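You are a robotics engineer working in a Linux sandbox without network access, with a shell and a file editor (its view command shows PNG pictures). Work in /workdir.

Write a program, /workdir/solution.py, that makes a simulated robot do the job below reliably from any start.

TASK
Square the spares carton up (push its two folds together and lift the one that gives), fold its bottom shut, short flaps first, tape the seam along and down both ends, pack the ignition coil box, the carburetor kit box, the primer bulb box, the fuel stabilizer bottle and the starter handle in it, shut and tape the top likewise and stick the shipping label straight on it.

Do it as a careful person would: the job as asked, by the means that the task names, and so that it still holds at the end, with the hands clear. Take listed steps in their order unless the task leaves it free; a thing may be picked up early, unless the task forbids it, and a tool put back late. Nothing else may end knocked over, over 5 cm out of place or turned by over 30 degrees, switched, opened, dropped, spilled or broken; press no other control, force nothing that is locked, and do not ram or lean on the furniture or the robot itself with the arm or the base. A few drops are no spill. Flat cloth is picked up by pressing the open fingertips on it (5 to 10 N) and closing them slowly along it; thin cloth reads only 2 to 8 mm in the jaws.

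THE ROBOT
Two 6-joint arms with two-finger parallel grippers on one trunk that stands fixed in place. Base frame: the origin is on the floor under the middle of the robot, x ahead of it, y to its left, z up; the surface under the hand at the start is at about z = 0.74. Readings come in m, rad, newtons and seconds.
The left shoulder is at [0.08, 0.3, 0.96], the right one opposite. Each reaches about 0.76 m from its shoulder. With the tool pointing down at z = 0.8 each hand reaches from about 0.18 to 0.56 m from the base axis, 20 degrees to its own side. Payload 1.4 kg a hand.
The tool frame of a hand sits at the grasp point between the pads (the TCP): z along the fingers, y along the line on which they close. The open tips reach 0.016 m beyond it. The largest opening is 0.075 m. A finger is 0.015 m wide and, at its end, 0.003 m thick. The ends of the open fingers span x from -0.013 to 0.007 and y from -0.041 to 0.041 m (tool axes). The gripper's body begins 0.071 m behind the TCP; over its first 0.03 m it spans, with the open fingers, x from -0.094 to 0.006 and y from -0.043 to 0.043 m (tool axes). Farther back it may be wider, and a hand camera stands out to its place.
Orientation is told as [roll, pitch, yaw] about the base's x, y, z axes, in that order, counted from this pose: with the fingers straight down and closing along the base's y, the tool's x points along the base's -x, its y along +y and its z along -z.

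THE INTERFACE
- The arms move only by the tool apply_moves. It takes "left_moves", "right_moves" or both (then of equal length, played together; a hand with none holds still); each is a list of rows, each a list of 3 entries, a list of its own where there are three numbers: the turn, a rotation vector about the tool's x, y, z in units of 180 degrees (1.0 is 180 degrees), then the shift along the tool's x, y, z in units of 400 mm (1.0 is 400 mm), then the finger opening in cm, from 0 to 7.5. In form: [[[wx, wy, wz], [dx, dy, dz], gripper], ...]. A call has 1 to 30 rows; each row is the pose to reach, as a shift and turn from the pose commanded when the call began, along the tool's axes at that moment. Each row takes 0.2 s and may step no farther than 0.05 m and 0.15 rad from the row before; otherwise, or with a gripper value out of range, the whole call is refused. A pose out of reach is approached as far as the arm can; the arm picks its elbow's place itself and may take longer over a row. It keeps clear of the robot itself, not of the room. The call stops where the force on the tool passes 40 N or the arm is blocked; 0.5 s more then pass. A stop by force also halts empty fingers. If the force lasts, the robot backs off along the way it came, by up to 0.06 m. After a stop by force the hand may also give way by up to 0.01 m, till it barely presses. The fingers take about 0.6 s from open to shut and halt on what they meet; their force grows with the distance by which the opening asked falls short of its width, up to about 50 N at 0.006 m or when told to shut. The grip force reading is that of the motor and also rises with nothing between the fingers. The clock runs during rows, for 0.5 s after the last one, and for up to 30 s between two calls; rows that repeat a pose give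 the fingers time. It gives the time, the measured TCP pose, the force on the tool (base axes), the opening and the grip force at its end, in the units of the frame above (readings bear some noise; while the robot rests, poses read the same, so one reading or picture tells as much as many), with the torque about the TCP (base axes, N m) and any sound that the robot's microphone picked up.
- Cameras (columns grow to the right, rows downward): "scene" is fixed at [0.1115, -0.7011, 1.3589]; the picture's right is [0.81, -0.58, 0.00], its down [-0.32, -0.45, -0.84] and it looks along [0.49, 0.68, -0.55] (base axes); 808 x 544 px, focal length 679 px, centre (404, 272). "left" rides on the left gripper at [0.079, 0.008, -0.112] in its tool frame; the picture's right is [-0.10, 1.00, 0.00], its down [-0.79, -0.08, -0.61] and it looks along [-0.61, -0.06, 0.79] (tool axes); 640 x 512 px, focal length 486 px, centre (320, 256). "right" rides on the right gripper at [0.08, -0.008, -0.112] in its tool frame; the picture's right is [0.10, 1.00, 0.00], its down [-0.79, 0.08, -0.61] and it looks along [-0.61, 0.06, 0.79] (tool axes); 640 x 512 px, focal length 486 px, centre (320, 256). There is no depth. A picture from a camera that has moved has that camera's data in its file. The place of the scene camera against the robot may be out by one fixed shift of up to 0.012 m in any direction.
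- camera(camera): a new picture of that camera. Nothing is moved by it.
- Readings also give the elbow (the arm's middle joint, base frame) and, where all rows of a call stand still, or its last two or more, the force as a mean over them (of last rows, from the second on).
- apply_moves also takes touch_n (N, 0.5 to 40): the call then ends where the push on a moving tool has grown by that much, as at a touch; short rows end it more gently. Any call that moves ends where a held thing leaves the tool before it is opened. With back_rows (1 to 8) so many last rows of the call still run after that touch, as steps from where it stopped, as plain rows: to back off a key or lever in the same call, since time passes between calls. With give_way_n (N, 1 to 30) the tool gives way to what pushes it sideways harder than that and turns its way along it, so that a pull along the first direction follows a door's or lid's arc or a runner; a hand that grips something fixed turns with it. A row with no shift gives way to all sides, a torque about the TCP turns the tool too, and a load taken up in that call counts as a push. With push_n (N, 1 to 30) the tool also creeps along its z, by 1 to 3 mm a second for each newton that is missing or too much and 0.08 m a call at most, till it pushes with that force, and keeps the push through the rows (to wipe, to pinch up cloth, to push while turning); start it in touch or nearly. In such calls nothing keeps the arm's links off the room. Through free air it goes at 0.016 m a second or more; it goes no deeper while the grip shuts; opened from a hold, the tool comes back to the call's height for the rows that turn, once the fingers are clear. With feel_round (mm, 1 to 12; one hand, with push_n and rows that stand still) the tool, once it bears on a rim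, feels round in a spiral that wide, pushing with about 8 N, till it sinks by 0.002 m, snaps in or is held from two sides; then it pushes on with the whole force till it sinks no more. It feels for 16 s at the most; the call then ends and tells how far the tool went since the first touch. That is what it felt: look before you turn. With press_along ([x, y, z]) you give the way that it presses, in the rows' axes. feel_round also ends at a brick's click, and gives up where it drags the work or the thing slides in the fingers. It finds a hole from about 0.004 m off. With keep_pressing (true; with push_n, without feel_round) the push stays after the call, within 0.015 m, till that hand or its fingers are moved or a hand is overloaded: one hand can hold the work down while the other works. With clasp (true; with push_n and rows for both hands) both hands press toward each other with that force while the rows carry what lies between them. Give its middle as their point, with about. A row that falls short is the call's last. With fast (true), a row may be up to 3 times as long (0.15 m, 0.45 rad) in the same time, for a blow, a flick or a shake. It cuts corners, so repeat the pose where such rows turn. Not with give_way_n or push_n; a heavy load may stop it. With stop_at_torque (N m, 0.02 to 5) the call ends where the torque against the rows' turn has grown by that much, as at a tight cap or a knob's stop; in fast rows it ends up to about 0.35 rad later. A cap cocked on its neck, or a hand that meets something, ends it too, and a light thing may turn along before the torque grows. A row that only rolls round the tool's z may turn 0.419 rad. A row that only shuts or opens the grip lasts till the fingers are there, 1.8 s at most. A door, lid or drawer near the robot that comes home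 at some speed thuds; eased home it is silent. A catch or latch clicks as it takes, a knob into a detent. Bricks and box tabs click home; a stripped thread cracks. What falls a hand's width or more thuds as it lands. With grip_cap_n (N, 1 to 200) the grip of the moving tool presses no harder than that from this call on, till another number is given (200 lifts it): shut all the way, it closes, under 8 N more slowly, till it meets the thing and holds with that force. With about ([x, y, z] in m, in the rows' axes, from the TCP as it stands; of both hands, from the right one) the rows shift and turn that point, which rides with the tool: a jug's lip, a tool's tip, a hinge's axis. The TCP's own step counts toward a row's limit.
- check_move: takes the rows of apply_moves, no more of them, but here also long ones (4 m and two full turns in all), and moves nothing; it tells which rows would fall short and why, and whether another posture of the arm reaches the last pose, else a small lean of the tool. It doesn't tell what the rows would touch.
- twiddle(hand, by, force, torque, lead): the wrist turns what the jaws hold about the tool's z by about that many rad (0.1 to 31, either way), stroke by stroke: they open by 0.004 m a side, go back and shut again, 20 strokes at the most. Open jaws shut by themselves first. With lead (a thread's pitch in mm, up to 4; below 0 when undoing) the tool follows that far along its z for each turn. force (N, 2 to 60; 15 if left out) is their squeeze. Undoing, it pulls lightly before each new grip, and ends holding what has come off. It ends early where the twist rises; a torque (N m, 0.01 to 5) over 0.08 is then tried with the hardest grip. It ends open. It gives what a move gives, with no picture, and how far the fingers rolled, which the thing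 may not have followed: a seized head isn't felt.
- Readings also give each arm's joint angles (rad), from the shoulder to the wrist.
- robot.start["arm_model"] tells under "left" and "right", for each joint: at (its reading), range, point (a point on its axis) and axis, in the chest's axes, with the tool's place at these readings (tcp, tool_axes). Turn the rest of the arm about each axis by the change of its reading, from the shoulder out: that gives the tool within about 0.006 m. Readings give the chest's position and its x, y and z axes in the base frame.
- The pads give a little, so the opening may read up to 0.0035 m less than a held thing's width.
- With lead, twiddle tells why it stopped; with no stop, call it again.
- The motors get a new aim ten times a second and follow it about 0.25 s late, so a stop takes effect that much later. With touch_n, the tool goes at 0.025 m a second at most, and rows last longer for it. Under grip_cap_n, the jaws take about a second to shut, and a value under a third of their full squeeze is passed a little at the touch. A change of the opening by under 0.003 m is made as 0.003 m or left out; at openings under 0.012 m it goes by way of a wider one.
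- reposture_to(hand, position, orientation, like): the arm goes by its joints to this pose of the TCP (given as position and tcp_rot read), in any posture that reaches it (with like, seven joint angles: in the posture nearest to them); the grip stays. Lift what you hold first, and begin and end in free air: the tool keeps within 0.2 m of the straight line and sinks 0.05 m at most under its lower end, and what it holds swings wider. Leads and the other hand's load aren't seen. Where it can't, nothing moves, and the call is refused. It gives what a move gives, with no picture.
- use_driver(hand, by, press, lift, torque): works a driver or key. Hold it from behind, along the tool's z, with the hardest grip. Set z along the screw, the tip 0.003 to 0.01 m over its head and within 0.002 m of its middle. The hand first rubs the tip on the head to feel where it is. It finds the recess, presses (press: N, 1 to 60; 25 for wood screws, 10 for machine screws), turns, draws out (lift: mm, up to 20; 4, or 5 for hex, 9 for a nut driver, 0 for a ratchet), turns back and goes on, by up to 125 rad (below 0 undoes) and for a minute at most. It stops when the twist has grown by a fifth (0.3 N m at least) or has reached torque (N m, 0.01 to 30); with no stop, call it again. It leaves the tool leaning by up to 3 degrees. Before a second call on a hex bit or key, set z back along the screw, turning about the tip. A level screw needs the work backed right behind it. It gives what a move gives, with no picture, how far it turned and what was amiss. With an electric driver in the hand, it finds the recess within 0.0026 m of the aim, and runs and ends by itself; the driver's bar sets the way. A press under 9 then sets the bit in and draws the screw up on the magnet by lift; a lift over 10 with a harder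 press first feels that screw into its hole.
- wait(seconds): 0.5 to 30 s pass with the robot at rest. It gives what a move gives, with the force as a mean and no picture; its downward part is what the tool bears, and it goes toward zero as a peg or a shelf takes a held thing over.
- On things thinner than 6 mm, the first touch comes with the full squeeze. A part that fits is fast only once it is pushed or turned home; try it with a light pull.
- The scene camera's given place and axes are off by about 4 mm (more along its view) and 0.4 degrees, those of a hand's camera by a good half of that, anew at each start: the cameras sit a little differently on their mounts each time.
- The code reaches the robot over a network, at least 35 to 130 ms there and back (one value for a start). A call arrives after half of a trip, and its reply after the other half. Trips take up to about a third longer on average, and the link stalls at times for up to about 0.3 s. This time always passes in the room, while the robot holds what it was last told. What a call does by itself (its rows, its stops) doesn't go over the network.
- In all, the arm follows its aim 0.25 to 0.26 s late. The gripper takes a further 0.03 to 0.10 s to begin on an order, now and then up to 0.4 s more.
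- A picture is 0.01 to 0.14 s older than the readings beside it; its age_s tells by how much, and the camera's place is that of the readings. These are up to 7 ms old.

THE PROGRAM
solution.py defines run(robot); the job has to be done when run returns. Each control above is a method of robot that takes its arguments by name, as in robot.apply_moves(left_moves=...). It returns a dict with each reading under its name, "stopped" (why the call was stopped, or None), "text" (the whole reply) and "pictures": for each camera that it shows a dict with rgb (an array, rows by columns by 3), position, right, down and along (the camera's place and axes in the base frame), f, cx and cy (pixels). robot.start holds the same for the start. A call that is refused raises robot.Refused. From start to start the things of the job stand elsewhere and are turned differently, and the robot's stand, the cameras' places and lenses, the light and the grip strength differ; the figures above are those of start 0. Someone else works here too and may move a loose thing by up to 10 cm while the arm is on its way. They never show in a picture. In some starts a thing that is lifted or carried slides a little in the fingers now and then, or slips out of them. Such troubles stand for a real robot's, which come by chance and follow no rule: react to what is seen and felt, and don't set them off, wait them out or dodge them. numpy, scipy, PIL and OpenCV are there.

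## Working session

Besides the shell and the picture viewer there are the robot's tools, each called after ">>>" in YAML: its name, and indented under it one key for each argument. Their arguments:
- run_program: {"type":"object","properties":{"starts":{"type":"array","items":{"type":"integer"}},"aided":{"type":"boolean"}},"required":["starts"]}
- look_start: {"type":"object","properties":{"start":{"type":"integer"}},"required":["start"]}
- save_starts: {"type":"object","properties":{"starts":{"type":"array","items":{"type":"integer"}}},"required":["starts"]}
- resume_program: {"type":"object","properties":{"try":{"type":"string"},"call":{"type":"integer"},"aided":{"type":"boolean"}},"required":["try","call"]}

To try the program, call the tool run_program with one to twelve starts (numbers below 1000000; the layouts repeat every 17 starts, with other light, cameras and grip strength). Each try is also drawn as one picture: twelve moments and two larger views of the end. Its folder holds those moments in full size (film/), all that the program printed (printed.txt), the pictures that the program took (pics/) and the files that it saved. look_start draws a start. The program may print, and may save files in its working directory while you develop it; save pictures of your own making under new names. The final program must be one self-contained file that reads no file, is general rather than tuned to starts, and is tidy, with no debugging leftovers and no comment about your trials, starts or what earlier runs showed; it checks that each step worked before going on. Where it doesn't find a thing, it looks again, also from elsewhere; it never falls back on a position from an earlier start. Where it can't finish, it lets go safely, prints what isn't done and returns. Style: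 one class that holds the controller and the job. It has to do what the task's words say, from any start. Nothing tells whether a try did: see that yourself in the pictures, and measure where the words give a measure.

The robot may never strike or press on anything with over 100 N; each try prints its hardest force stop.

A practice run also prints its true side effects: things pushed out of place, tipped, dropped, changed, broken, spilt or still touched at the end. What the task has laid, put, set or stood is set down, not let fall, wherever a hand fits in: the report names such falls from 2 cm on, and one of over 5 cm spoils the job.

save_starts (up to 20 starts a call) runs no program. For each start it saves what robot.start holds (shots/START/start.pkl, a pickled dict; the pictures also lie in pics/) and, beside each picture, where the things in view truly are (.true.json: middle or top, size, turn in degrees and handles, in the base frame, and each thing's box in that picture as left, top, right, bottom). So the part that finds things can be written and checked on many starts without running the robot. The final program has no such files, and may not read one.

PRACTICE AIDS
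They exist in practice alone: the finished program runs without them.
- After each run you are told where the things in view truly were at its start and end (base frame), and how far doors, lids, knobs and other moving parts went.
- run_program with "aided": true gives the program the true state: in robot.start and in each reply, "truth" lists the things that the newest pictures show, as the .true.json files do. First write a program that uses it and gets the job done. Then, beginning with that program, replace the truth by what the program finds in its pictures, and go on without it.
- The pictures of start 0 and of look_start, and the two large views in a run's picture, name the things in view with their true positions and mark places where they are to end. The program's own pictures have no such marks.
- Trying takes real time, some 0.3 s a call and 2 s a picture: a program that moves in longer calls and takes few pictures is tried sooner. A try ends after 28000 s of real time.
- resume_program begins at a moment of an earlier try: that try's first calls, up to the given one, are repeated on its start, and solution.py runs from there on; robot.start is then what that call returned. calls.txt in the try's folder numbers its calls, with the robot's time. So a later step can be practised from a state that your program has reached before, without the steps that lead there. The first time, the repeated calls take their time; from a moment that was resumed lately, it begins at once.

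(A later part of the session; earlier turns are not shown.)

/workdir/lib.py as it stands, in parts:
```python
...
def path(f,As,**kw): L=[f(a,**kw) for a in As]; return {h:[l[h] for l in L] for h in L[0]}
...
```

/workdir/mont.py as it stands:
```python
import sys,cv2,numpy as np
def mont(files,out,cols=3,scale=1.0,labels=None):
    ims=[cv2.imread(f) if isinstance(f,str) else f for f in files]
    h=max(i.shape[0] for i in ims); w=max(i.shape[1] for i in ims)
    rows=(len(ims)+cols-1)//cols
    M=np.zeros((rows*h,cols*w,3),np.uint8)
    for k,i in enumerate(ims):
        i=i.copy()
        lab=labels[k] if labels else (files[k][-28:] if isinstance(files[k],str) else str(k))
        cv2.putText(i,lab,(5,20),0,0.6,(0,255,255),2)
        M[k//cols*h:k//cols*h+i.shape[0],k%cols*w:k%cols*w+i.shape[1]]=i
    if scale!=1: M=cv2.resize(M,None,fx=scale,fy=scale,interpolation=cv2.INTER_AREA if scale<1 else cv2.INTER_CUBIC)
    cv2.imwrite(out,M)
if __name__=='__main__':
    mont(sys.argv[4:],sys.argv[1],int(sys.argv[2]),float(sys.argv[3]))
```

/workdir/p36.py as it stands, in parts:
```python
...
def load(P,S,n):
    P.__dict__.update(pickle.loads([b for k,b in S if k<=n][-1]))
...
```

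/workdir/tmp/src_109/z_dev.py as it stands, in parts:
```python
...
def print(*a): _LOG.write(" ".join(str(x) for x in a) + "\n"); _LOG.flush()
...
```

```bash
cd /workdir; sed -n 620,682p runs/109_start121/calls.txt | tr '\n' ';'; echo; ls runs/109_start121/pics | grep png | awk -F_ '$1>640 && $1<740' | tr '\n' ' '; cat rs.sh; cat src/z_dev.py; cat e32.py
```

```text
620 1097.5 s apply_moves;621 1098.8 s apply_moves;622 1100.0 s apply_moves;623 1101.2 s wait;624 1103.6 s apply_moves;625 1106.9 s apply_moves;626 1107.0 s camera;627 1108.9 s apply_moves;628 1109.0 s camera;629 1109.2 s camera;630 1115.5 s apply_moves;631 1118.4 s apply_moves;632 1118.5 s camera;633 1118.7 s camera;634 1118.8 s camera;635 1120.0 s apply_moves;636 1121.3 s apply_moves;637 1122.7 s apply_moves;638 1123.9 s apply_moves;639 1125.2 s apply_moves;640 1126.4 s apply_moves;641 1137.1 s wait;642 1140.1 s apply_moves;643 1142.5 s apply_moves;644 1142.6 s camera;645 1145.7 s apply_moves;646 1145.8 s camera;647 1145.9 s camera;648 1150.7 s apply_moves;649 1153.7 s apply_moves;650 1153.8 s camera;651 1154.0 s camera;652 1154.2 s camera;653 1156.6 s apply_moves;654 1160.7 s apply_moves;655 1161.5 s reposture_to;656 1162.4 s reposture_to;657 1163.2 s apply_moves;658 1164.8 s apply_moves;659 1166.5 s apply_moves;660 1168.8 s apply_moves;661 1168.9 s camera;662 1172.2 s apply_moves;663 1172.3 s camera;664 1172.4 s camera;665 1178.5 s apply_moves;666 1182.5 s apply_moves;667 1182.6 s camera;668 1182.8 s camera;669 1182.9 s camera;670 1184.3 s apply_moves;671 1185.4 s apply_moves;672 1186.8 s apply_moves;673 1188.1 s apply_moves;674 1189.5 s apply_moves;675 1190.8 s apply_moves;676 1192.2 s apply_moves;677 1193.5 s apply_moves;678 1194.7 s apply_moves;679 1199.4 s wait;680 1202.0 s apply_moves;681 1204.3 s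 apply_moves;682 1204.4 s camera;
643_left.png 645_right.png 646_scene.png 649_scene.png 650_left.png 651_right.png 662_left.png 664_right.png 665_scene.png 668_scene.png 669_left.png 670_right.png 680_left.png 682_right.png 683_scene.png 686_scene.png 687_left.png 688_right.png 697_left.png 699_right.png 700_scene.png 703_scene.png 704_left.png 705_right.png 718_left.png 720_right.png 721_scene.png 724_right.png 735_scene.png 736_left.png 737_right.png #!/bin/bash
# rs.sh RUN CALL "first step words" N  -> solution.py continues N steps from there
cat > e34.py <<F
def run(robot):
    d = Dev(robot, state=('$1',$2))
    steps = d.steps(); i = next(i for i, s in enumerate(steps) if "$3" in s[0])
    try: $5; d.work(steps[i:i+$4])
    except Exception: print(traceback.format_exc()[-900:])
    d.snap("end")
F
sed -i 's/try: ; /try: /' e34.py; ./b2.sh e34.py


from scipy.optimize import least_squares
import pickle, os, time as _time, traceback
np.set_printoptions(precision=4, suppress=True, linewidth=220)
_LOG = open("log.txt", "w") if os.getcwd() != "/workdir" else __import__("sys").stdout
_print = print
def print(*a): _LOG.write(" ".join(str(x) for x in a) + "\n"); _LOG.flush()
WN = ["front", "right", "back", "left"]
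class Spy:
    def __init__(s, robot, dev): s.robot, s.dev, s.start, s.Refused = robot, dev, robot.start, robot.Refused
    def __getattr__(s, name):
        def call(**kw):
            r = getattr(s.robot, name)(**kw); s.dev.n += 1; s.dev.upd(r)
            x = [l for l in r.get("text", "").split("\n") if l and not l.startswith(("t:", "left_", "right_", "chest", "right joints", "left joints", "stops so far"))]
            if r.get("stopped") or "out of reach" in r.get("text", ""): print("  STOP", s.dev.n, x)
            elif name != "camera" and x: print("  TEXT", s.dev.n, x)
            return r
        return call
def true_pose(t, n): return vec(*t["centre"][:2], t["yaw"] - 90 * (n == "starter handle"))
class Dev(Packer):
    def __init__(s, robot, state=None):
        s.n = 0; s.k = 0; s.T = {}; s.seen = {}; s.upd(robot.start); s._fake = getattr(robot, "rows", None) == 0
        start = robot.start
        if state:
            first = pickle.load(open(f"/workdir/runs/{state[0]}/pics.pkl", "rb"))
            robot.start = start = dict(first, **{k: v for k, v in start.items() if k != "pictures"})
        else: pickle.dump(start, open("pics.pkl", "wb"))
        super().__init__(Spy(robot, s))
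        if state:
            pickle.dump(first, open("pics.pkl", "wb"))
            f = open(f"/workdir/runs/{state[0]}/states.pkl", "rb"); got = None
            try:
                while True:
                    n, b = pickle.load(f)
                    if n <= state[1]: got = b
            except EOFError: pass
            s.__dict__.update(pickle.loads(got)); s.n = state[1]
            for c in [s.carton, s.across, s.slanted, *s.maybe]:
                if c and not hasattr(c, "taped"): c.taped = ()
            for h in HANDS:
                if not hasattr(s.hand[h], "grasp"): s.hold(h)
    def upd(s, r):
        if r.get("truth"): s.seen = {t["name"].replace("red ", ""): t for t in r["truth"]}; s.T.update(s.seen)
    def keep(s, picture, shot, cover):
        if s._fake: return
        rec = dict(n=s.n, t=s.reading["t"], png=cv2.imencode(".png", shot["rgb"], [16, 1])[1], cover=np.float32(cover), truth=s.seen,
                   **{k: v for k, v in vars(picture).items() if k != "image"})
        picture.n = s.n
        with open("pics.pkl", "ab") as f: pickle.dump(rec, f)
    def off(s, name, thing):
        if name == "carton":
            c = s.true_carton(s.T)
            if c is None: return "?"
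            R = thing.axes @ c.axes.T
            return "%.0f %.0f %.0f mm %.1f deg sk %.0f/%.0f" % (*(1e3 * (thing.origin - c.origin)), np.degrees(rotvec_of(R))[2], thing.skew, c.skew)
        if name not in s.T: return "at %.3f %.3f %.0f" % (*thing.origin[:2], heading(thing.axes[:, 0]))
        t = true_pose(s.T[name], name)
        return "%.0f %.0f mm %.1f deg" % (*(1e3 * (thing.origin[:2] - t[:2])), wrap(heading(thing.axes[:, 0]) - t[2], 180 if "box" in name else 360))
    def judge(s, name, found):
        print("   find", name[:7], f"#{s.n}", " | ".join(s.off(name, t) + " %.2f %d" % (sh, t.seen) for t, sh in sorted(found, key=lambda x: -x[1])[:2]))
    def mark(s, name):
        print("MARK", name, "call", s.n, "t", s.reading["t"], "cpu %.0f" % _time.process_time()); s.save()
    def save(s):
        b = pickle.dumps({k: v for k, v in s.__dict__.items() if k not in ("robot", "reading", "turns") and not k.startswith("_") and not callable(v)})
        with open("states.pkl", "ab") as f: pickle.dump((s.n, b), f)
    def play(s, rows, *a, **kw):
        s.save()
        try: return super().play(rows, *a, **kw)
        finally: s.save()
    def true_carton(s, T=None):
        T = s.seen if T is None else T
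        c = altered(s.carton) if s.carton else make_carton(ZERO, np.eye(3), 2.); c.flaps = c.flaps.copy(); names = {"spares carton": 0}
        for i, w in enumerate(WN):
            if i: names[f"spares carton {w} wall"] = i
            for e, en in enumerate(("bottom", "top")):
                n = f"spares carton {w} {en} flap"; names[n] = 4 + 4 * e + i
                if n in T: c.flaps[e, i] = T[n]["now"]
            if i and f"spares carton {w} wall" in T: a = T[f"spares carton {w} wall"]["now"]; c.skew = 180 - a if i == 2 else a
        c0 = altered(c, origin=ZERO, axes=np.eye(3)); P = panels(c0); A, B = [], []
        for n, k in names.items():
            if n in T:
                A.append(P[k][0]); B.append(T[n]["centre"])
                if k >= 4: A.append(flap_frame(c0, k // 4 - 1, k % 4, 0)[0]); B.append(T[n]["pivot"])
        if len(A) < 4: return None
        A, B = np.array(A), np.array(B); R = Rotation.align_vectors(B - B.mean(0), A - A.mean(0))[0].as_matrix()
        c.axes, c.origin = R, B.mean(0) - R @ A.mean(0); c.known = [k for n, k in names.items() if n in T]
        return c
    def show(s, c):
        if c is None: return "unseen"
        z = c.axes[:, 2]; f = lambda e: " ".join("%d" % c.flaps[e, i] if 4 + 4 * e + i in getattr(c, "known", range(12)) else "?" for i in range(4))
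        return f"at {c.origin.round(3)} x {heading(c.axes[:, 0]):.1f} z {z.round(2)} skew {c.skew:.0f} bot [{f(0)}] top [{f(1)}]"
    def rep(s, *hands):
        for h in hands or HANDS:
            (p, R), (a, Ra) = s.pose(h), s.aim(h)
            print(f"  #{s.n} t={s.reading['t']} {h[0]} pt", s.point(h).round(3), "e", (1e3 * (s.point(h) - a - Ra @ s.hand[h].contact)).round(1), "deg", np.degrees(rotvec_of(R @ Ra.T)).round(1), "F", s.reading[h + "_ft_force"], "w", s.reading[h + "_width"], s.reading[h + "_grasp_force"])
    def snap(s, name, *cams):
        s.k += 1; T = {}
        for c in cams or ("scene",):
            p = s.robot.camera(camera=c)["pictures"][c]; T.update(s.seen)
            cv2.imwrite(f"s{s.k:02d}_{name}_{c}.jpg", np.ascontiguousarray(p["rgb"][:, :, ::-1]), [1, 90])
        c = s.true_carton(T); print("==", name, f"#{s.n}", s.show(c)); return c
    def true_things(s):
        s.things = {n: make_thing(vec(*t["centre"][:2], TABLE if n not in SPARES else t["foot_top_z"][0]), about(UP, true_pose(t, n)[2])) for n, t in s.T.items() if n in SHAPES}
    def trace(s, name, *cams):
        s.snap(name, "scene", *cams); s.rep()
    def sweep(s,works,goal):
        ok=super().sweep(works,goal)
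        if s._fake:
            s.move({w.hand:[w.at(goal)] for w in works})
            for w in works: w.angle=goal
        return ok or s._fake
    def note(s):
        print("    at", " < ".join(f"{f.name}:{f.lineno}" for f in traceback.extract_tb(__import__("sys").exc_info()[2])[::-1][:5]), f"#{s.n}"); s.snap("trouble")
def run(robot):
    d = Dev(robot)
    try: d.work(d.steps())
    except Exception: print(traceback.format_exc()[-900:])
    d.snap("end")
```

```bash
cd /workdir; ls runs/109_start112/pics | grep png | awk -F_ '$1>715 && $1<750' | tr '\n' ' '; P=runs/109_start121/pics; Q=runs/109_start112/pics; python3 mont.py v/a.png 4 0.55 $P/643_left.png $P/649_scene.png $P/662_left.png $P/665_scene.png  $Q/724_left.png $Q/723_scene.png $Q/739_left.png $Q/742_scene.png; cat src/d_move.py | sed -n 1,175p
```

```text
717_left.png 719_right.png 720_scene.png 723_scene.png 724_left.png 725_right.png 739_left.png 741_right.png 742_scene.png 745_scene.png 746_left.png 747_right.png 

class Packer:
    """The controller of both arms, and the job."""

    def __init__(self, robot):
        self.robot, self.reading = robot, robot.start
        chest, chest_axes = np.array(self.reading["chest position"]), np.array(self.reading["chest axes"])
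        self.arm = {h: make_arm(self.reading["arm_model"][h], chest, chest_axes) for h in HANDS}
        self.hand = {h: SimpleNamespace(grip=7.5) for h in HANDS}
        self.turns, self.random, self.failures = tool_turns(), np.random.default_rng(0), 0
        self.things, self.carton, self.maybe, self.scene_error, self.tints = {}, None, [], np.zeros(6), {}
        self.table, self.across, self.slanted, self.pinch = (ZERO, np.eye(3), np.full(3, np.inf)), None, None, None
        self.heard, self.runs, self.empty_grip = "", 0, 0.0
        self.astray, self.doubts, self.homes, self.sealed = None, Counter(), {}, set()
        for h in HANDS:
            (p, R), (eye, axes) = self.read_pose(h), camera_pose(self.reading["pictures"][h])
            self.arm[h].mount = (eye - p) @ R, R.T @ axes
            self.hold(h)
            self.resync(h)

    # ------------------------------------------------------------ where the arms are

    def angles(self, h):
        return np.array(self.reading[h + "_joint angles"])[JOINTS]

    def read_pose(self, h):
        turned = Rotation.from_euler("xyz", self.reading[h + "_tcp_rot"]).as_matrix()
        return np.array(self.reading[h + "_position"]), turned @ DOWN

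    def load_torques(self, h, q, push):
        """The torques about the joints of what the hand carries and of the answer to its push."""
        hand = self.hand[h]
        p, R, P, A = forward(self.arm[h], q)
        return joint_torques(P, A, p + R @ hand.middle, -hand.weight * UP) - joint_torques(P, A, p + R @ hand.contact, push)

    def posture(self, h):
        """The joint angles as they truly are."""
        arm, q = self.arm[h], self.angles(h)
        return q + arm.error[:6] + FLEX * (own_weight(arm, q) + self.load_torques(h, q, self.hand[h].push))[0]

    def pose_at(self, h, q):
        p, R, _, _ = forward(self.arm[h], q)
        return p[0] + self.arm[h].error[6:9], R[0]

    def pose(self, h):
        return self.pose_at(h, self.posture(h))

    def aim(self, h):
        return self.pose_at(h, self.hand[h].q)

    def point(self, h):
        """Where the point that the hand works with is."""
        p, R = self.pose(h)
        return p + R @ self.hand[h].contact

    def felt(self, h):
        """The force with which the hand pushes, from how far it has stayed behind its aim."""
        hand = self.hand[h]
        p, R, P, A = forward(self.arm[h], hand.q)
        levers = np.cross(A[0], p + R @ hand.contact - P[0]) / (STIFFNESS * FRICTION)[:, None]
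        return hand.push + np.linalg.lstsq(levers, (hand.q - self.posture(h)) / FRICTION, rcond=None)[0]

    def solve(self, h, p, R):
        return inverse(self.arm[h], p - self.arm[h].error[6:9], R)

    def resync(self, h):
        hand = self.hand[h]
        hand.push, hand.lag, hand.trim = ZERO, np.zeros(6), np.zeros(6)
        hand.q, hand.command = self.posture(h), self.read_pose(h)

    def aim_here(self, h):
        """Has the motors aim at the pose that the hand has; a call that is cut short leaves their aim unknown."""
        self.resync(h)
        with suppress(self.robot.Refused):
            self.reading = self.robot.reposture_to(hand=h, position=self.reading[h + "_position"],
                                                   orientation=self.reading[h + "_tcp_rot"],
                                                   like=self.reading[h + "_joint angles"])

    def hold(self, h, name=None, grasp=None):
        """Notes what a hand holds, and how."""
        hand = self.hand[h]
        hand.load, hand.grasp, hand.weight, hand.middle, hand.contact, hand.held = name, grasp, 0.0, ZERO, TIP, np.zeros((0, 4))
        if name in WARES:
            ware, (place, axes) = WARES[name], grasp
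            hand.weight, hand.middle = ware.weight, (ware.middle - place) @ axes
            hand.contact = (ROLLER - place) @ axes if name == "tape gun" else TIP
            hand.held = np.c_[(ware.balls[:, :3] - place) @ axes, ware.balls[:, 3]]

    def held_thing(self, h, grasp=None):
        (p, R), (place, axes) = self.pose(h), grasp or self.hand[h].grasp
        return make_thing(p - R @ axes.T @ place, R @ axes.T)

    def check_holds(self):
        """Notes what has left a hand as lying on the table below it."""
        for h, hand in self.hand.items():
            if hand.load in WARES and self.reading[h + "_width"] < jaw_width(hand.load, hand.grasp) - 0.012:
                name, thing = hand.load, self.held_thing(h)
                self.things[name], self.astray = lying(name, thing.origin, levelled(thing)), (name, h)
                self.hold(h)
                raise RuntimeError(f"the {name} has slipped out of the {h} hand")
            if hand.load == "label" and self.reading[h + "_grasp_force"] < 1.12 * self.empty_grip:
                self.hold(h)
                raise RuntimeError("the label isn't between the fingers")

    # ------------------------------------------------------------ moving

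    def play(self, rows, strict=False, **options):
        """Runs {hand: (postures, grips, pushes)}, with aims that make up for load, friction and the arms' errors."""
        aims, lags = {}, {}
        for h, (q, grip, push) in rows.items():
            arm, hand = self.arm[h], self.hand[h]
            load, lags[h] = self.load_torques(h, q, push), [hand.lag]
            for step in np.diff(q, axis=0, prepend=[hand.q]):
                lags[h].append(np.clip(lags[h][-1] + step / 0.002, -1, 1))
            motors = (q - arm.error[:6] - FLEX * (own_weight(arm, q) + load) - load / STIFFNESS
                      + FRICTION * lags[h][1:] + hand.trim)
            p, R, _, _ = forward(arm, np.clip(motors, arm.range[:, 0] + 0.01, arm.range[:, 1] - 0.01))
            aims[h] = np.r_[[hand.command[0]], p], np.r_[[hand.command[1]], R]
        shifts = {h: np.diff(p, axis=0) for h, (p, _) in aims.items()}
        turns = {h: rotvec_of(R[:-1].transpose(0, 2, 1) @ R[1:]) for h, (_, R) in aims.items()}
        parts = np.max([np.maximum(norm(shifts[h]) / 0.048, norm(turns[h]) / 0.145) for h in rows], 0).astype(int) + 1
        index, share = np.repeat(np.arange(len(parts)), parts), np.concatenate([np.arange(1, n + 1) / n for n in parts])
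        aims = {h: (p[index] + shifts[h][index] * share[:, None], R[index] @ turn(turns[h][index] * share[:, None]))
                for h, (p, R) in aims.items()}
        first = 0
        while first < len(index):
            steps = {}
            for h, (p, R) in aims.items():
                p0, R0 = self.hand[h].command
                steps[h] = rotvec_of(R0.T @ R[first:first + 30]) / np.pi, (p[first:first + 30] - p0) @ R0 / 0.4
            wide = np.flatnonzero(np.max([norm(w) for w, _ in steps.values()], 0) > 0.9)
            count = wide[0] if len(wide) else min(30, len(index) - first)
            self.reading = self.robot.apply_moves(**options, **{
                h + "_moves": [[w[k].tolist(), d[k].tolist(), float(rows[h][1][index[first + k]])] for k in range(count)]
                for h, (w, d) in steps.items()})
            self.heard += " ".join(re.findall("heard: .*", self.reading["text"]))
            short = re.search(r"out of reach.*?row (\d+)", self.reading["text"])
            first += int(short[1]) if short else count
            for h, (q, grip, push) in rows.items():
                hand, k = self.hand[h], index[first - 1]
                hand.q, hand.grip, hand.push, hand.lag = q[k], grip[k], push[k], lags[h][k + 1]
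                hand.command = aims[h][0][first - 1], aims[h][1][first - 1]
            stopped = self.reading["stopped"]
            reset = [h for h in HANDS if stopped or f"{h} hand out of reach" in self.reading["text"]]
            for h in reset:
                self.aim_here(h)
            self.check_holds()
            if reset and strict:
                raise RuntimeError(stopped or "a hand fell short of its way")
            if reset:
                return False
        return True

    def move(self, ways, speed=0.12, hold=0, strict=True, **options):
        """Moves along straight lines through {hand: [(p, R, grip, push), ...]}; what is left out or None stays."""
        last = {h: (*self.aim(h), self.hand[h].grip, self.hand[h].push) for h in ways}
        rows = {h: [] for h in ways}
        for i in range(max(len(way) for way in ways.values())):
            ends = {}
            for h, way in ways.items():
                given = (*way[min(i, len(way) - 1)], None, None, None)
                ends[h] = [old if new is None else new for old, new in zip(last[h], given)]
            turns = {h: rotvec_of(last[h][1].T @ ends[h][1]) for h in ways}
            count = 1 + int(max(max(norm(ends[h][0] - last[h][0]) / (0.2 * speed), norm(turns[h]) / min(0.12, 2 * speed),
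                                    norm(ends[h][3] - last[h][3]) / 2.5) for h in ways))
            for h, share in product(ways, np.arange(1, count + 1) / count):
                (p0, R0, _, f0), (p1, _, grip, f1) = last[h], ends[h]
                rows[h].append((p0 + (p1 - p0) * share, R0 @ turn(turns[h] * share), grip, f0 + (f1 - f0) * share))
            last = ends
        for h in ways:
            p, R, grip, push = (np.array(part) for part in zip(*rows[h] + rows[h][-1:] * hold))
            q, margin = self.solve(h, p, R)
            if margin.min() < min(-0.04, margin[0] - 0.02):
                raise RuntimeError(f"the {h} hand can't reach where it has to go")
```

View /workdir/v/a.png

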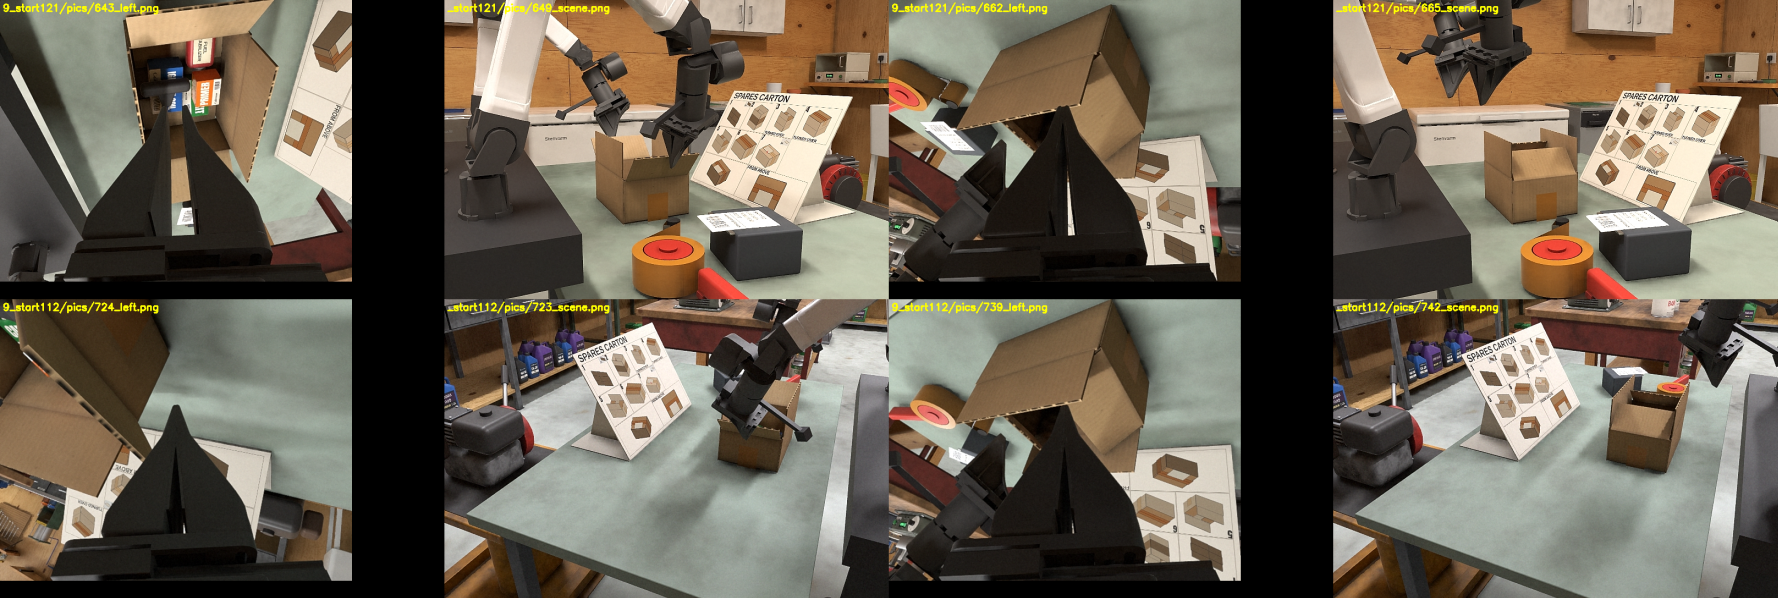

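```bash
cd /workdir; ls runs/109_start112/pics | grep png | awk -F_ '$1>750 && $1<790' | tr '\n' ' '; P=runs/109_start121/pics; Q=runs/109_start112/pics; python3 mont.py v/a.png 4 0.55 $P/686_scene.png $P/687_left.png $P/697_left.png $P/700_scene.png  $Q/763_scene.png $Q/764_left.png $Q/774_left.png $Q/777_scene.png; grep -l "blocked" runs/1*/log.txt runs/09*/log.txt 2>/dev/null | tr '\n' ' '; grep -h "STOP.*blocked" runs/10*/log.txt | cut -c1-200
```

```text
757_left.png 759_right.png 760_scene.png 763_scene.png 764_left.png 765_right.png 774_left.png 776_right.png 777_scene.png 780_scene.png 781_left.png 782_right.png runs/100_start72/log.txt runs/100_start77/log.txt runs/101_start95/log.txt runs/103_start87/log.txt runs/103_start97/log.txt runs/105_start93/log.txt runs/094_start60/log.txt   STOP 578 ['stopped in row 7 (left hand): the arm was blocked (hand on something outside); the commanded pose is now the measured one']
  STOP 595 ['stopped in row 7 (left hand): the arm was blocked (hand on something outside); the commanded pose is now the measured one']
  STOP 612 ['stopped in row 7 (left hand): the arm was blocked (hand on something outside); the commanded pose is now the measured one']
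  STOP 628 ['stopped in row 7 (left hand): the arm was blocked (hand on something outside); the commanded pose is now the measured one']
  STOP 660 ['stopped in row 7 (left hand): the arm was blocked (hand on something outside); the commanded pose is now the measured one']
  STOP 680 ['stopped in row 7 (left hand): the arm was blocked (hand on something outside); the commanded pose is now the measured one']
  STOP 459 ['stopped in row 7 (left hand): the arm was blocked (hand on something outside); the commanded pose is now the measured one']
  STOP 803 ['stopped in row 15 (left hand): the arm was blocked (hand on something outside); the commanded pose is now the measured one']
  STOP 695 ['heard: rip', 'stopped in row 6 (left hand): the arm was blocked (hand on something outside); the commanded pose is now the measured one']
  STOP 698 ['stopped in row 8 (left hand): the arm was blocked (hand on something outside); the commanded pose is now the measured one']
  STOP 701 ['heard: snap', 'stopped in row 6 (left hand): the arm was blocked (hand on something outside); the commanded pose is now the measured one']
  STOP 178 ['stopped in row 7 (left hand): the arm was blocked (hand on something outside); the commanded pose is now the measured one']
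  STOP 207 ['stopped in row 9 (left hand): the arm was blocked (hand on something outside); the commanded pose is now the measured one']
  STOP 210 ['stopped in row 10 (left hand): the arm was blocked (hand on something outside); the commanded pose is now the measured one']
```

View /workdir/v/a.png

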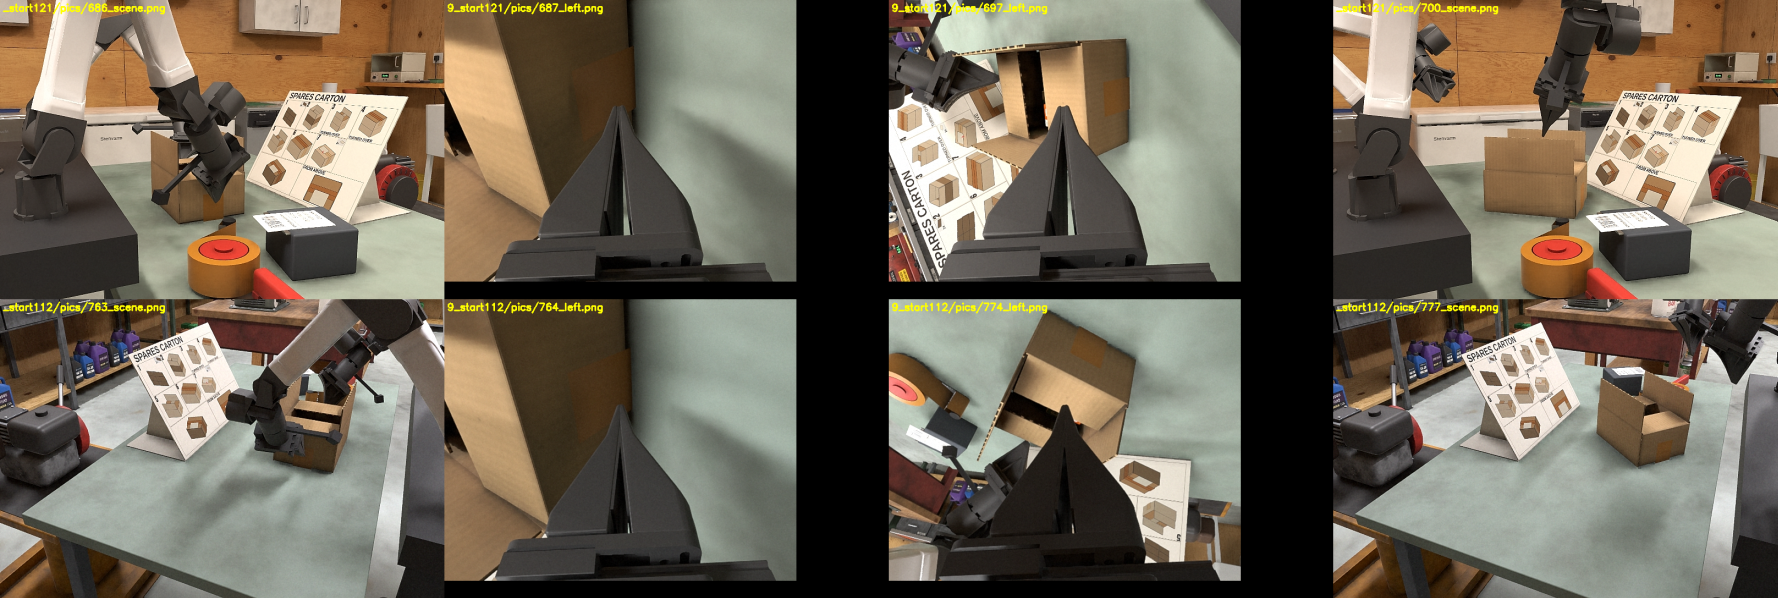

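```bash
cd /workdir; grep -B14 -A12 "STOP 803" runs/10*/log.txt | cut -c1-220; grep -B6 -A6 "STOP.*blocked" runs/094_start60/log.txt | cut -c1-220 | head -40
```

```text
runs/101_start95/log.txt-   sweep left 92 off 0.004 f 2.7 [ 0.4  0.1 -2.7] slid -0.001
runs/101_start95/log.txt-   sweep right 92 off 0.001 f 3.4 [ 0.1 -0.3 -3.4] slid -0.001
runs/101_start95/log.txt-   sweep left 111 off 0.003 f 4.1 [ 0.6  1.1 -4. ] slid -0.001
runs/101_start95/log.txt-   sweep right 111 off 0.002 f 3.9 [ 0.1 -1.5 -3.6] slid -0.001
runs/101_start95/log.txt-   sweep left 135 off 0.004 f 3.8 [ 0.2  2.6 -2.8] slid -0.000
runs/101_start95/log.txt-   sweep right 132 off 0.002 f 4.4 [ 0.2 -3.1 -3.1] slid -0.001
runs/101_start95/log.txt-   sweep left 146 off 0.004 f 4.7 [ 0.5  3.3 -3.5] slid 0.001
runs/101_start95/log.txt-   sweep right 148 off 0.000 f 4.4 [ 0.1 -3.7 -2.5] slid 0.000
runs/101_start95/log.txt-== bent #789 at [0.395 0.001 0.79 ] x -91.4 z [-0. -0.  1.] skew 90 bot [? 90 ? 89] top [0 143 1 142]
runs/101_start95/log.txt-  #789 t=1216.9 l pt [0.365 0.076 0.796] e [-3.5 -1.   1.8] deg [-0.3  0.4  0.1] F [-2.0, -2.3, 3.4] w 0.0 41.7
runs/101_start95/log.txt-  #789 t=1216.9 r pt [ 0.364 -0.076  0.795] e [-0.3  0.1  0.3] deg [ 0.   0.1 -0.1] F [-0.8, 2.6, 1.6] w 0.0 41.4
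runs/101_start95/log.txt-   find carton #796 -8 -2 -0 mm -0.1 deg sk 90/90 0.98 268 | -8 -2 -0 mm -0.1 deg sk 90/90 0.98 267
runs/101_start95/log.txt-MARK folding the top's short flaps call 796 t 1234.4 cpu 122
runs/101_start95/log.txt-   carry [ 0.42 -0.02] -36 [-0. -0.  1.] 1.01
runs/101_start95/log.txt:  STOP 803 ['stopped in row 15 (left hand): the arm was blocked (hand on something outside); the commanded pose is now the measured one']
runs/101_start95/log.txt-Trouble: stopped in row 15 (left hand): the arm was blocked (hand on something outside); the commanded pose is now the measured one
runs/101_start95/log.txt-    at move:859 < carry:1799 < stand:1843 < shut_long:1977 < attempt:2357 #803
runs/101_start95/log.txt-== trouble #804 at [ 0.424 -0.019  0.79 ] x -37.8 z [-0.  0.  1.] skew 90 bot [90 89 90 89] top [0 87 1 85]
runs/101_start95/log.txt-   find carton #812 -8 -2 -0 mm -1.0 deg sk 89/90 0.92 251 | -38 -8 -0 mm -39.1 deg sk 89/90 0.23 277
runs/101_start95/log.txt-   plans [0.64, 0.74]
runs/101_start95/log.txt-   sweep left 0 off 0.002 f 0.5 [ 0.  -0.7 -0.4] slid -0.002
runs/101_start95/log.txt-   sweep right 5 off 0.001 f -0.4 [-0.7  0.1  0.6] slid 0.001
runs/101_start95/log.txt-   sweep left 9 off 0.004 f 2.5 [-1.5 -2.   0. ] slid 0.004
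runs/101_start95/log.txt-   sweep right 15 off 0.007 f 1.5 [0.4 1.8 0.3] slid 0.007
runs/101_start95/log.txt-   sweep left 14 off 0.003 f 4.1 [-2.5 -3.3 -0.4] slid 0.002
runs/101_start95/log.txt-   sweep right 20 off 0.007 f 3.2 [ 1.3  2.8 -1.1] slid 0.007
runs/101_start95/log.txt-   sweep left 20 off 0.006 f 5.4 [-3.3 -4.1 -1.5] slid 0.005
  #472 t=801.9 r pt [ 0.271 -0.451  1.04 ] e [-1.3 -2.6  2.8] deg [-0.4  0.5 -0.1] F [0.1, 0.3, -0.8] w 0.0 39.5
   find carton #477 -1 9 -0 mm -0.7 deg sk 87/88 0.96 315
MARK packing the ignition coil box call 477 t 807.2 cpu 65
   drag plan primer  [-0.1025 -0.0554  0.    ] [-0.2049 -0.1108  0.    ] 0.97
   press primer  {'left': array([ 0.7, -0.1, -0.7])} 1.03
   approach primer  -7 5 mm 0.2 deg -> -6 11 mm 0.2 deg dz -0 0.9 62 [np.float64(0.35), np.float64(0.9)]
  STOP 485 ['stopped in row 7 (left hand): the arm was blocked; the commanded pose is now the measured one']
Trouble: stopped in row 7 (left hand): the arm was blocked; the commanded pose is now the measured one
    at move:850 < drag:1504 < drag_spare:1524 < bring:1577 < pack:2119 #485
== trouble #486 at [ 0.394 -0.009  0.79 ] x -90.3 z [-0.  0.  1.] skew 88 bot [? ? ? ?] top [? -46 ? -46]
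   find carton #494 -2 7 -0 mm -0.2 deg sk 86/88 0.93 346
   drag plan primer  [-0.103  -0.0586  0.    ] [-0.2059 -0.1172  0.    ] 0.98
   press primer  {'left': array([ 0.7, -0.1, -0.7])} 0.92
   approach primer  -6 11 mm 0.2 deg -> -6 13 mm 0.5 deg dz -1 0.89 62 [np.float64(0.5), np.float64(0.89)]
  STOP 500 ['stopped in row 7 (left hand): the arm was blocked; the commanded pose is now the measured one']
Trouble: stopped in row 7 (left hand): the arm was blocked; the commanded pose is now the measured one
    at move:850 < drag:1504 < drag_spare:1524 < bring:1577 < pack:2119 #500
== trouble #501 at [ 0.394 -0.009  0.79 ] x -90.4 z [0. 0. 1.] skew 88 bot [? ? ? ?] top [? -46 ? -46]
   find carton #509 -3 8 -0 mm -0.4 deg sk 86/88 0.90 352
   drag plan primer  [-0.1032 -0.0595  0.    ] [-0.2064 -0.1191  0.    ] 0.98
   press primer  {'left': array([ 0.7, -0.1, -0.7])} 1.0
```

```bash
cd /workdir; cat > p73.py <<'EOF'
import sys,glob,cv2,numpy as np,re,os,json
from mont import mont
run=sys.argv[1]
ds=sorted(glob.glob(f'runs/{run}_start*'),key=lambda d:int(d.split('start')[1]))
ims=[];lab=[]
for d in ds:
    fs=sorted(glob.glob(d+'/pics/*.json'),key=lambda f:int(os.path.basename(f).split('_')[0]))
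    n=[int(os.path.basename(f).split('_')[0]) for f in fs]
    # the last left picture that shows much of the spares' colours inside the carton
    best=None
    for i,f in enumerate(fs):
        if 'left' not in f or n[i]<0.55*n[-1]: continue
        j=json.load(open(f))
        if j['along'][2]>-0.75: continue
        im=cv2.imread(f[:-4]+'png'); hsv=cv2.cvtColor(im,cv2.COLOR_BGR2HSV)[:330,120:520]
        blue=((hsv[...,0]>100)&(hsv[...,0]<125)&(hsv[...,1]>150)&(hsv[...,2]>40)).sum()
        if blue>500 and i+2<len(fs) and 'right' in fs[i+1] and 'scene' in fs[i+2]: best=i
    for k in (0,1):
        ims.append(cv2.imread(fs[best+k][:-4]+'png')[:400,100:540]); lab.append(d.split('start')[1]+' '+os.path.basename(fs[best+k])[:-5])
mont(ims,'v/a.png',6,0.68,lab)
EOF
python3 p73.py 109
```

```text
Traceback (most recent call last):
  File "/workdir/p73.py", line 19, in <module>
    ims.append(cv2.imread(fs[best+k][:-4]+'png')[:400,100:540]); lab.append(d.split('start')[1]+' '+os.path.basename(fs[best+k])[:-5])
                             ~~~~^~
TypeError: unsupported operand type(s) for +: 'NoneType' and 'int'
```

```bash
cd /workdir; cat > p73.py <<'EOF'
import sys,glob,cv2,numpy as np,re,os,json
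from mont import mont
run=sys.argv[1]
ds=sorted(glob.glob(f'runs/{run}_start*'),key=lambda d:int(d.split('start')[1]))
ims=[];lab=[]
for d in ds:
    fs=sorted(glob.glob(d+'/pics/*.json'),key=lambda f:int(os.path.basename(f).split('_')[0]))
    calls=[l.split() for l in open(d+'/calls.txt')]
    cams=[int(c[0]) for c in calls if c[3]=='camera']
    shots=[f for f in fs if not os.path.basename(f).startswith('000')]
    waits=[k for k,c in enumerate(calls) if c[3]=='wait' and float(c[1])-float(calls[k-1][1])>9]
    w=int(calls[waits[-1]][0])
    k=max(i for i,c in enumerate(cams) if c<w)+len(shots)-len(cams)
    # back from the last crease: check (3), look (3), check (3), look (3)
    pick=[f for f in shots[k-11:k-8] if 'scene' not in f][:2]
    print(d,len(cams),len(shots),[os.path.basename(f) for f in pick])
    for f in (pick+pick)[:2]:
        ims.append(cv2.imread(f[:-4]+'png')[:400,100:540]); lab.append(d.split('start')[1]+' '+os.path.basename(f)[:-5])
mont(ims,'v/a.png',6,0.68,lab)
EOF
python3 p73.py 109
```

```text
runs/109_start110 219 219 ['674_left.json', '676_right.json']
runs/109_start111 219 219 ['622_left.json', '624_right.json']
runs/109_start112 242 242 ['717_left.json', '719_right.json']
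runs/109_start113 216 216 ['621_left.json', '623_right.json']
runs/109_start114 225 225 ['621_left.json', '623_right.json']
runs/109_start115 216 216 ['593_left.json', '595_right.json']
runs/109_start116 231 231 ['680_left.json', '682_right.json']
runs/109_start118 241 241 ['663_left.json', '665_right.json']
runs/109_start119 234 234 ['676_left.json', '678_right.json']
runs/109_start120 219 219 ['634_left.json', '636_right.json']
runs/109_start121 216 216 ['643_left.json', '645_right.json']
runs/109_start122 231 231 ['689_left.json', '691_right.json']
```

View /workdir/v/a.png

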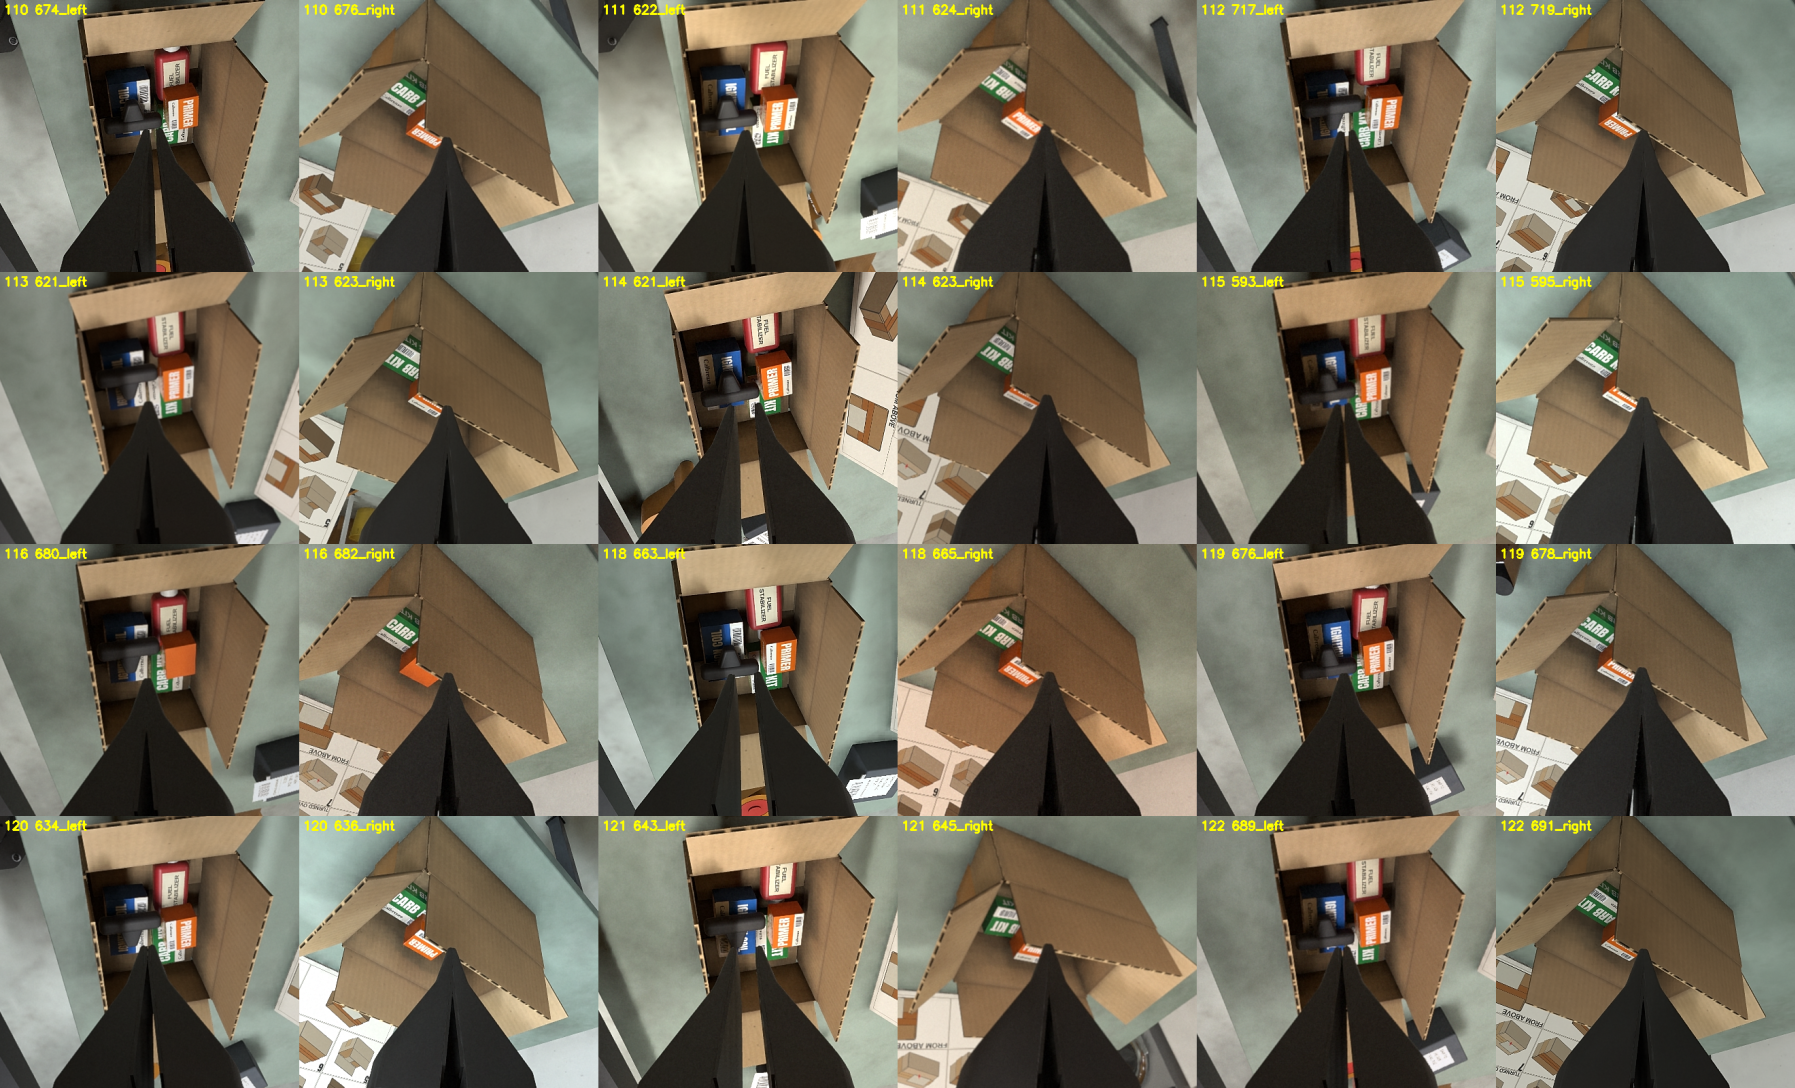

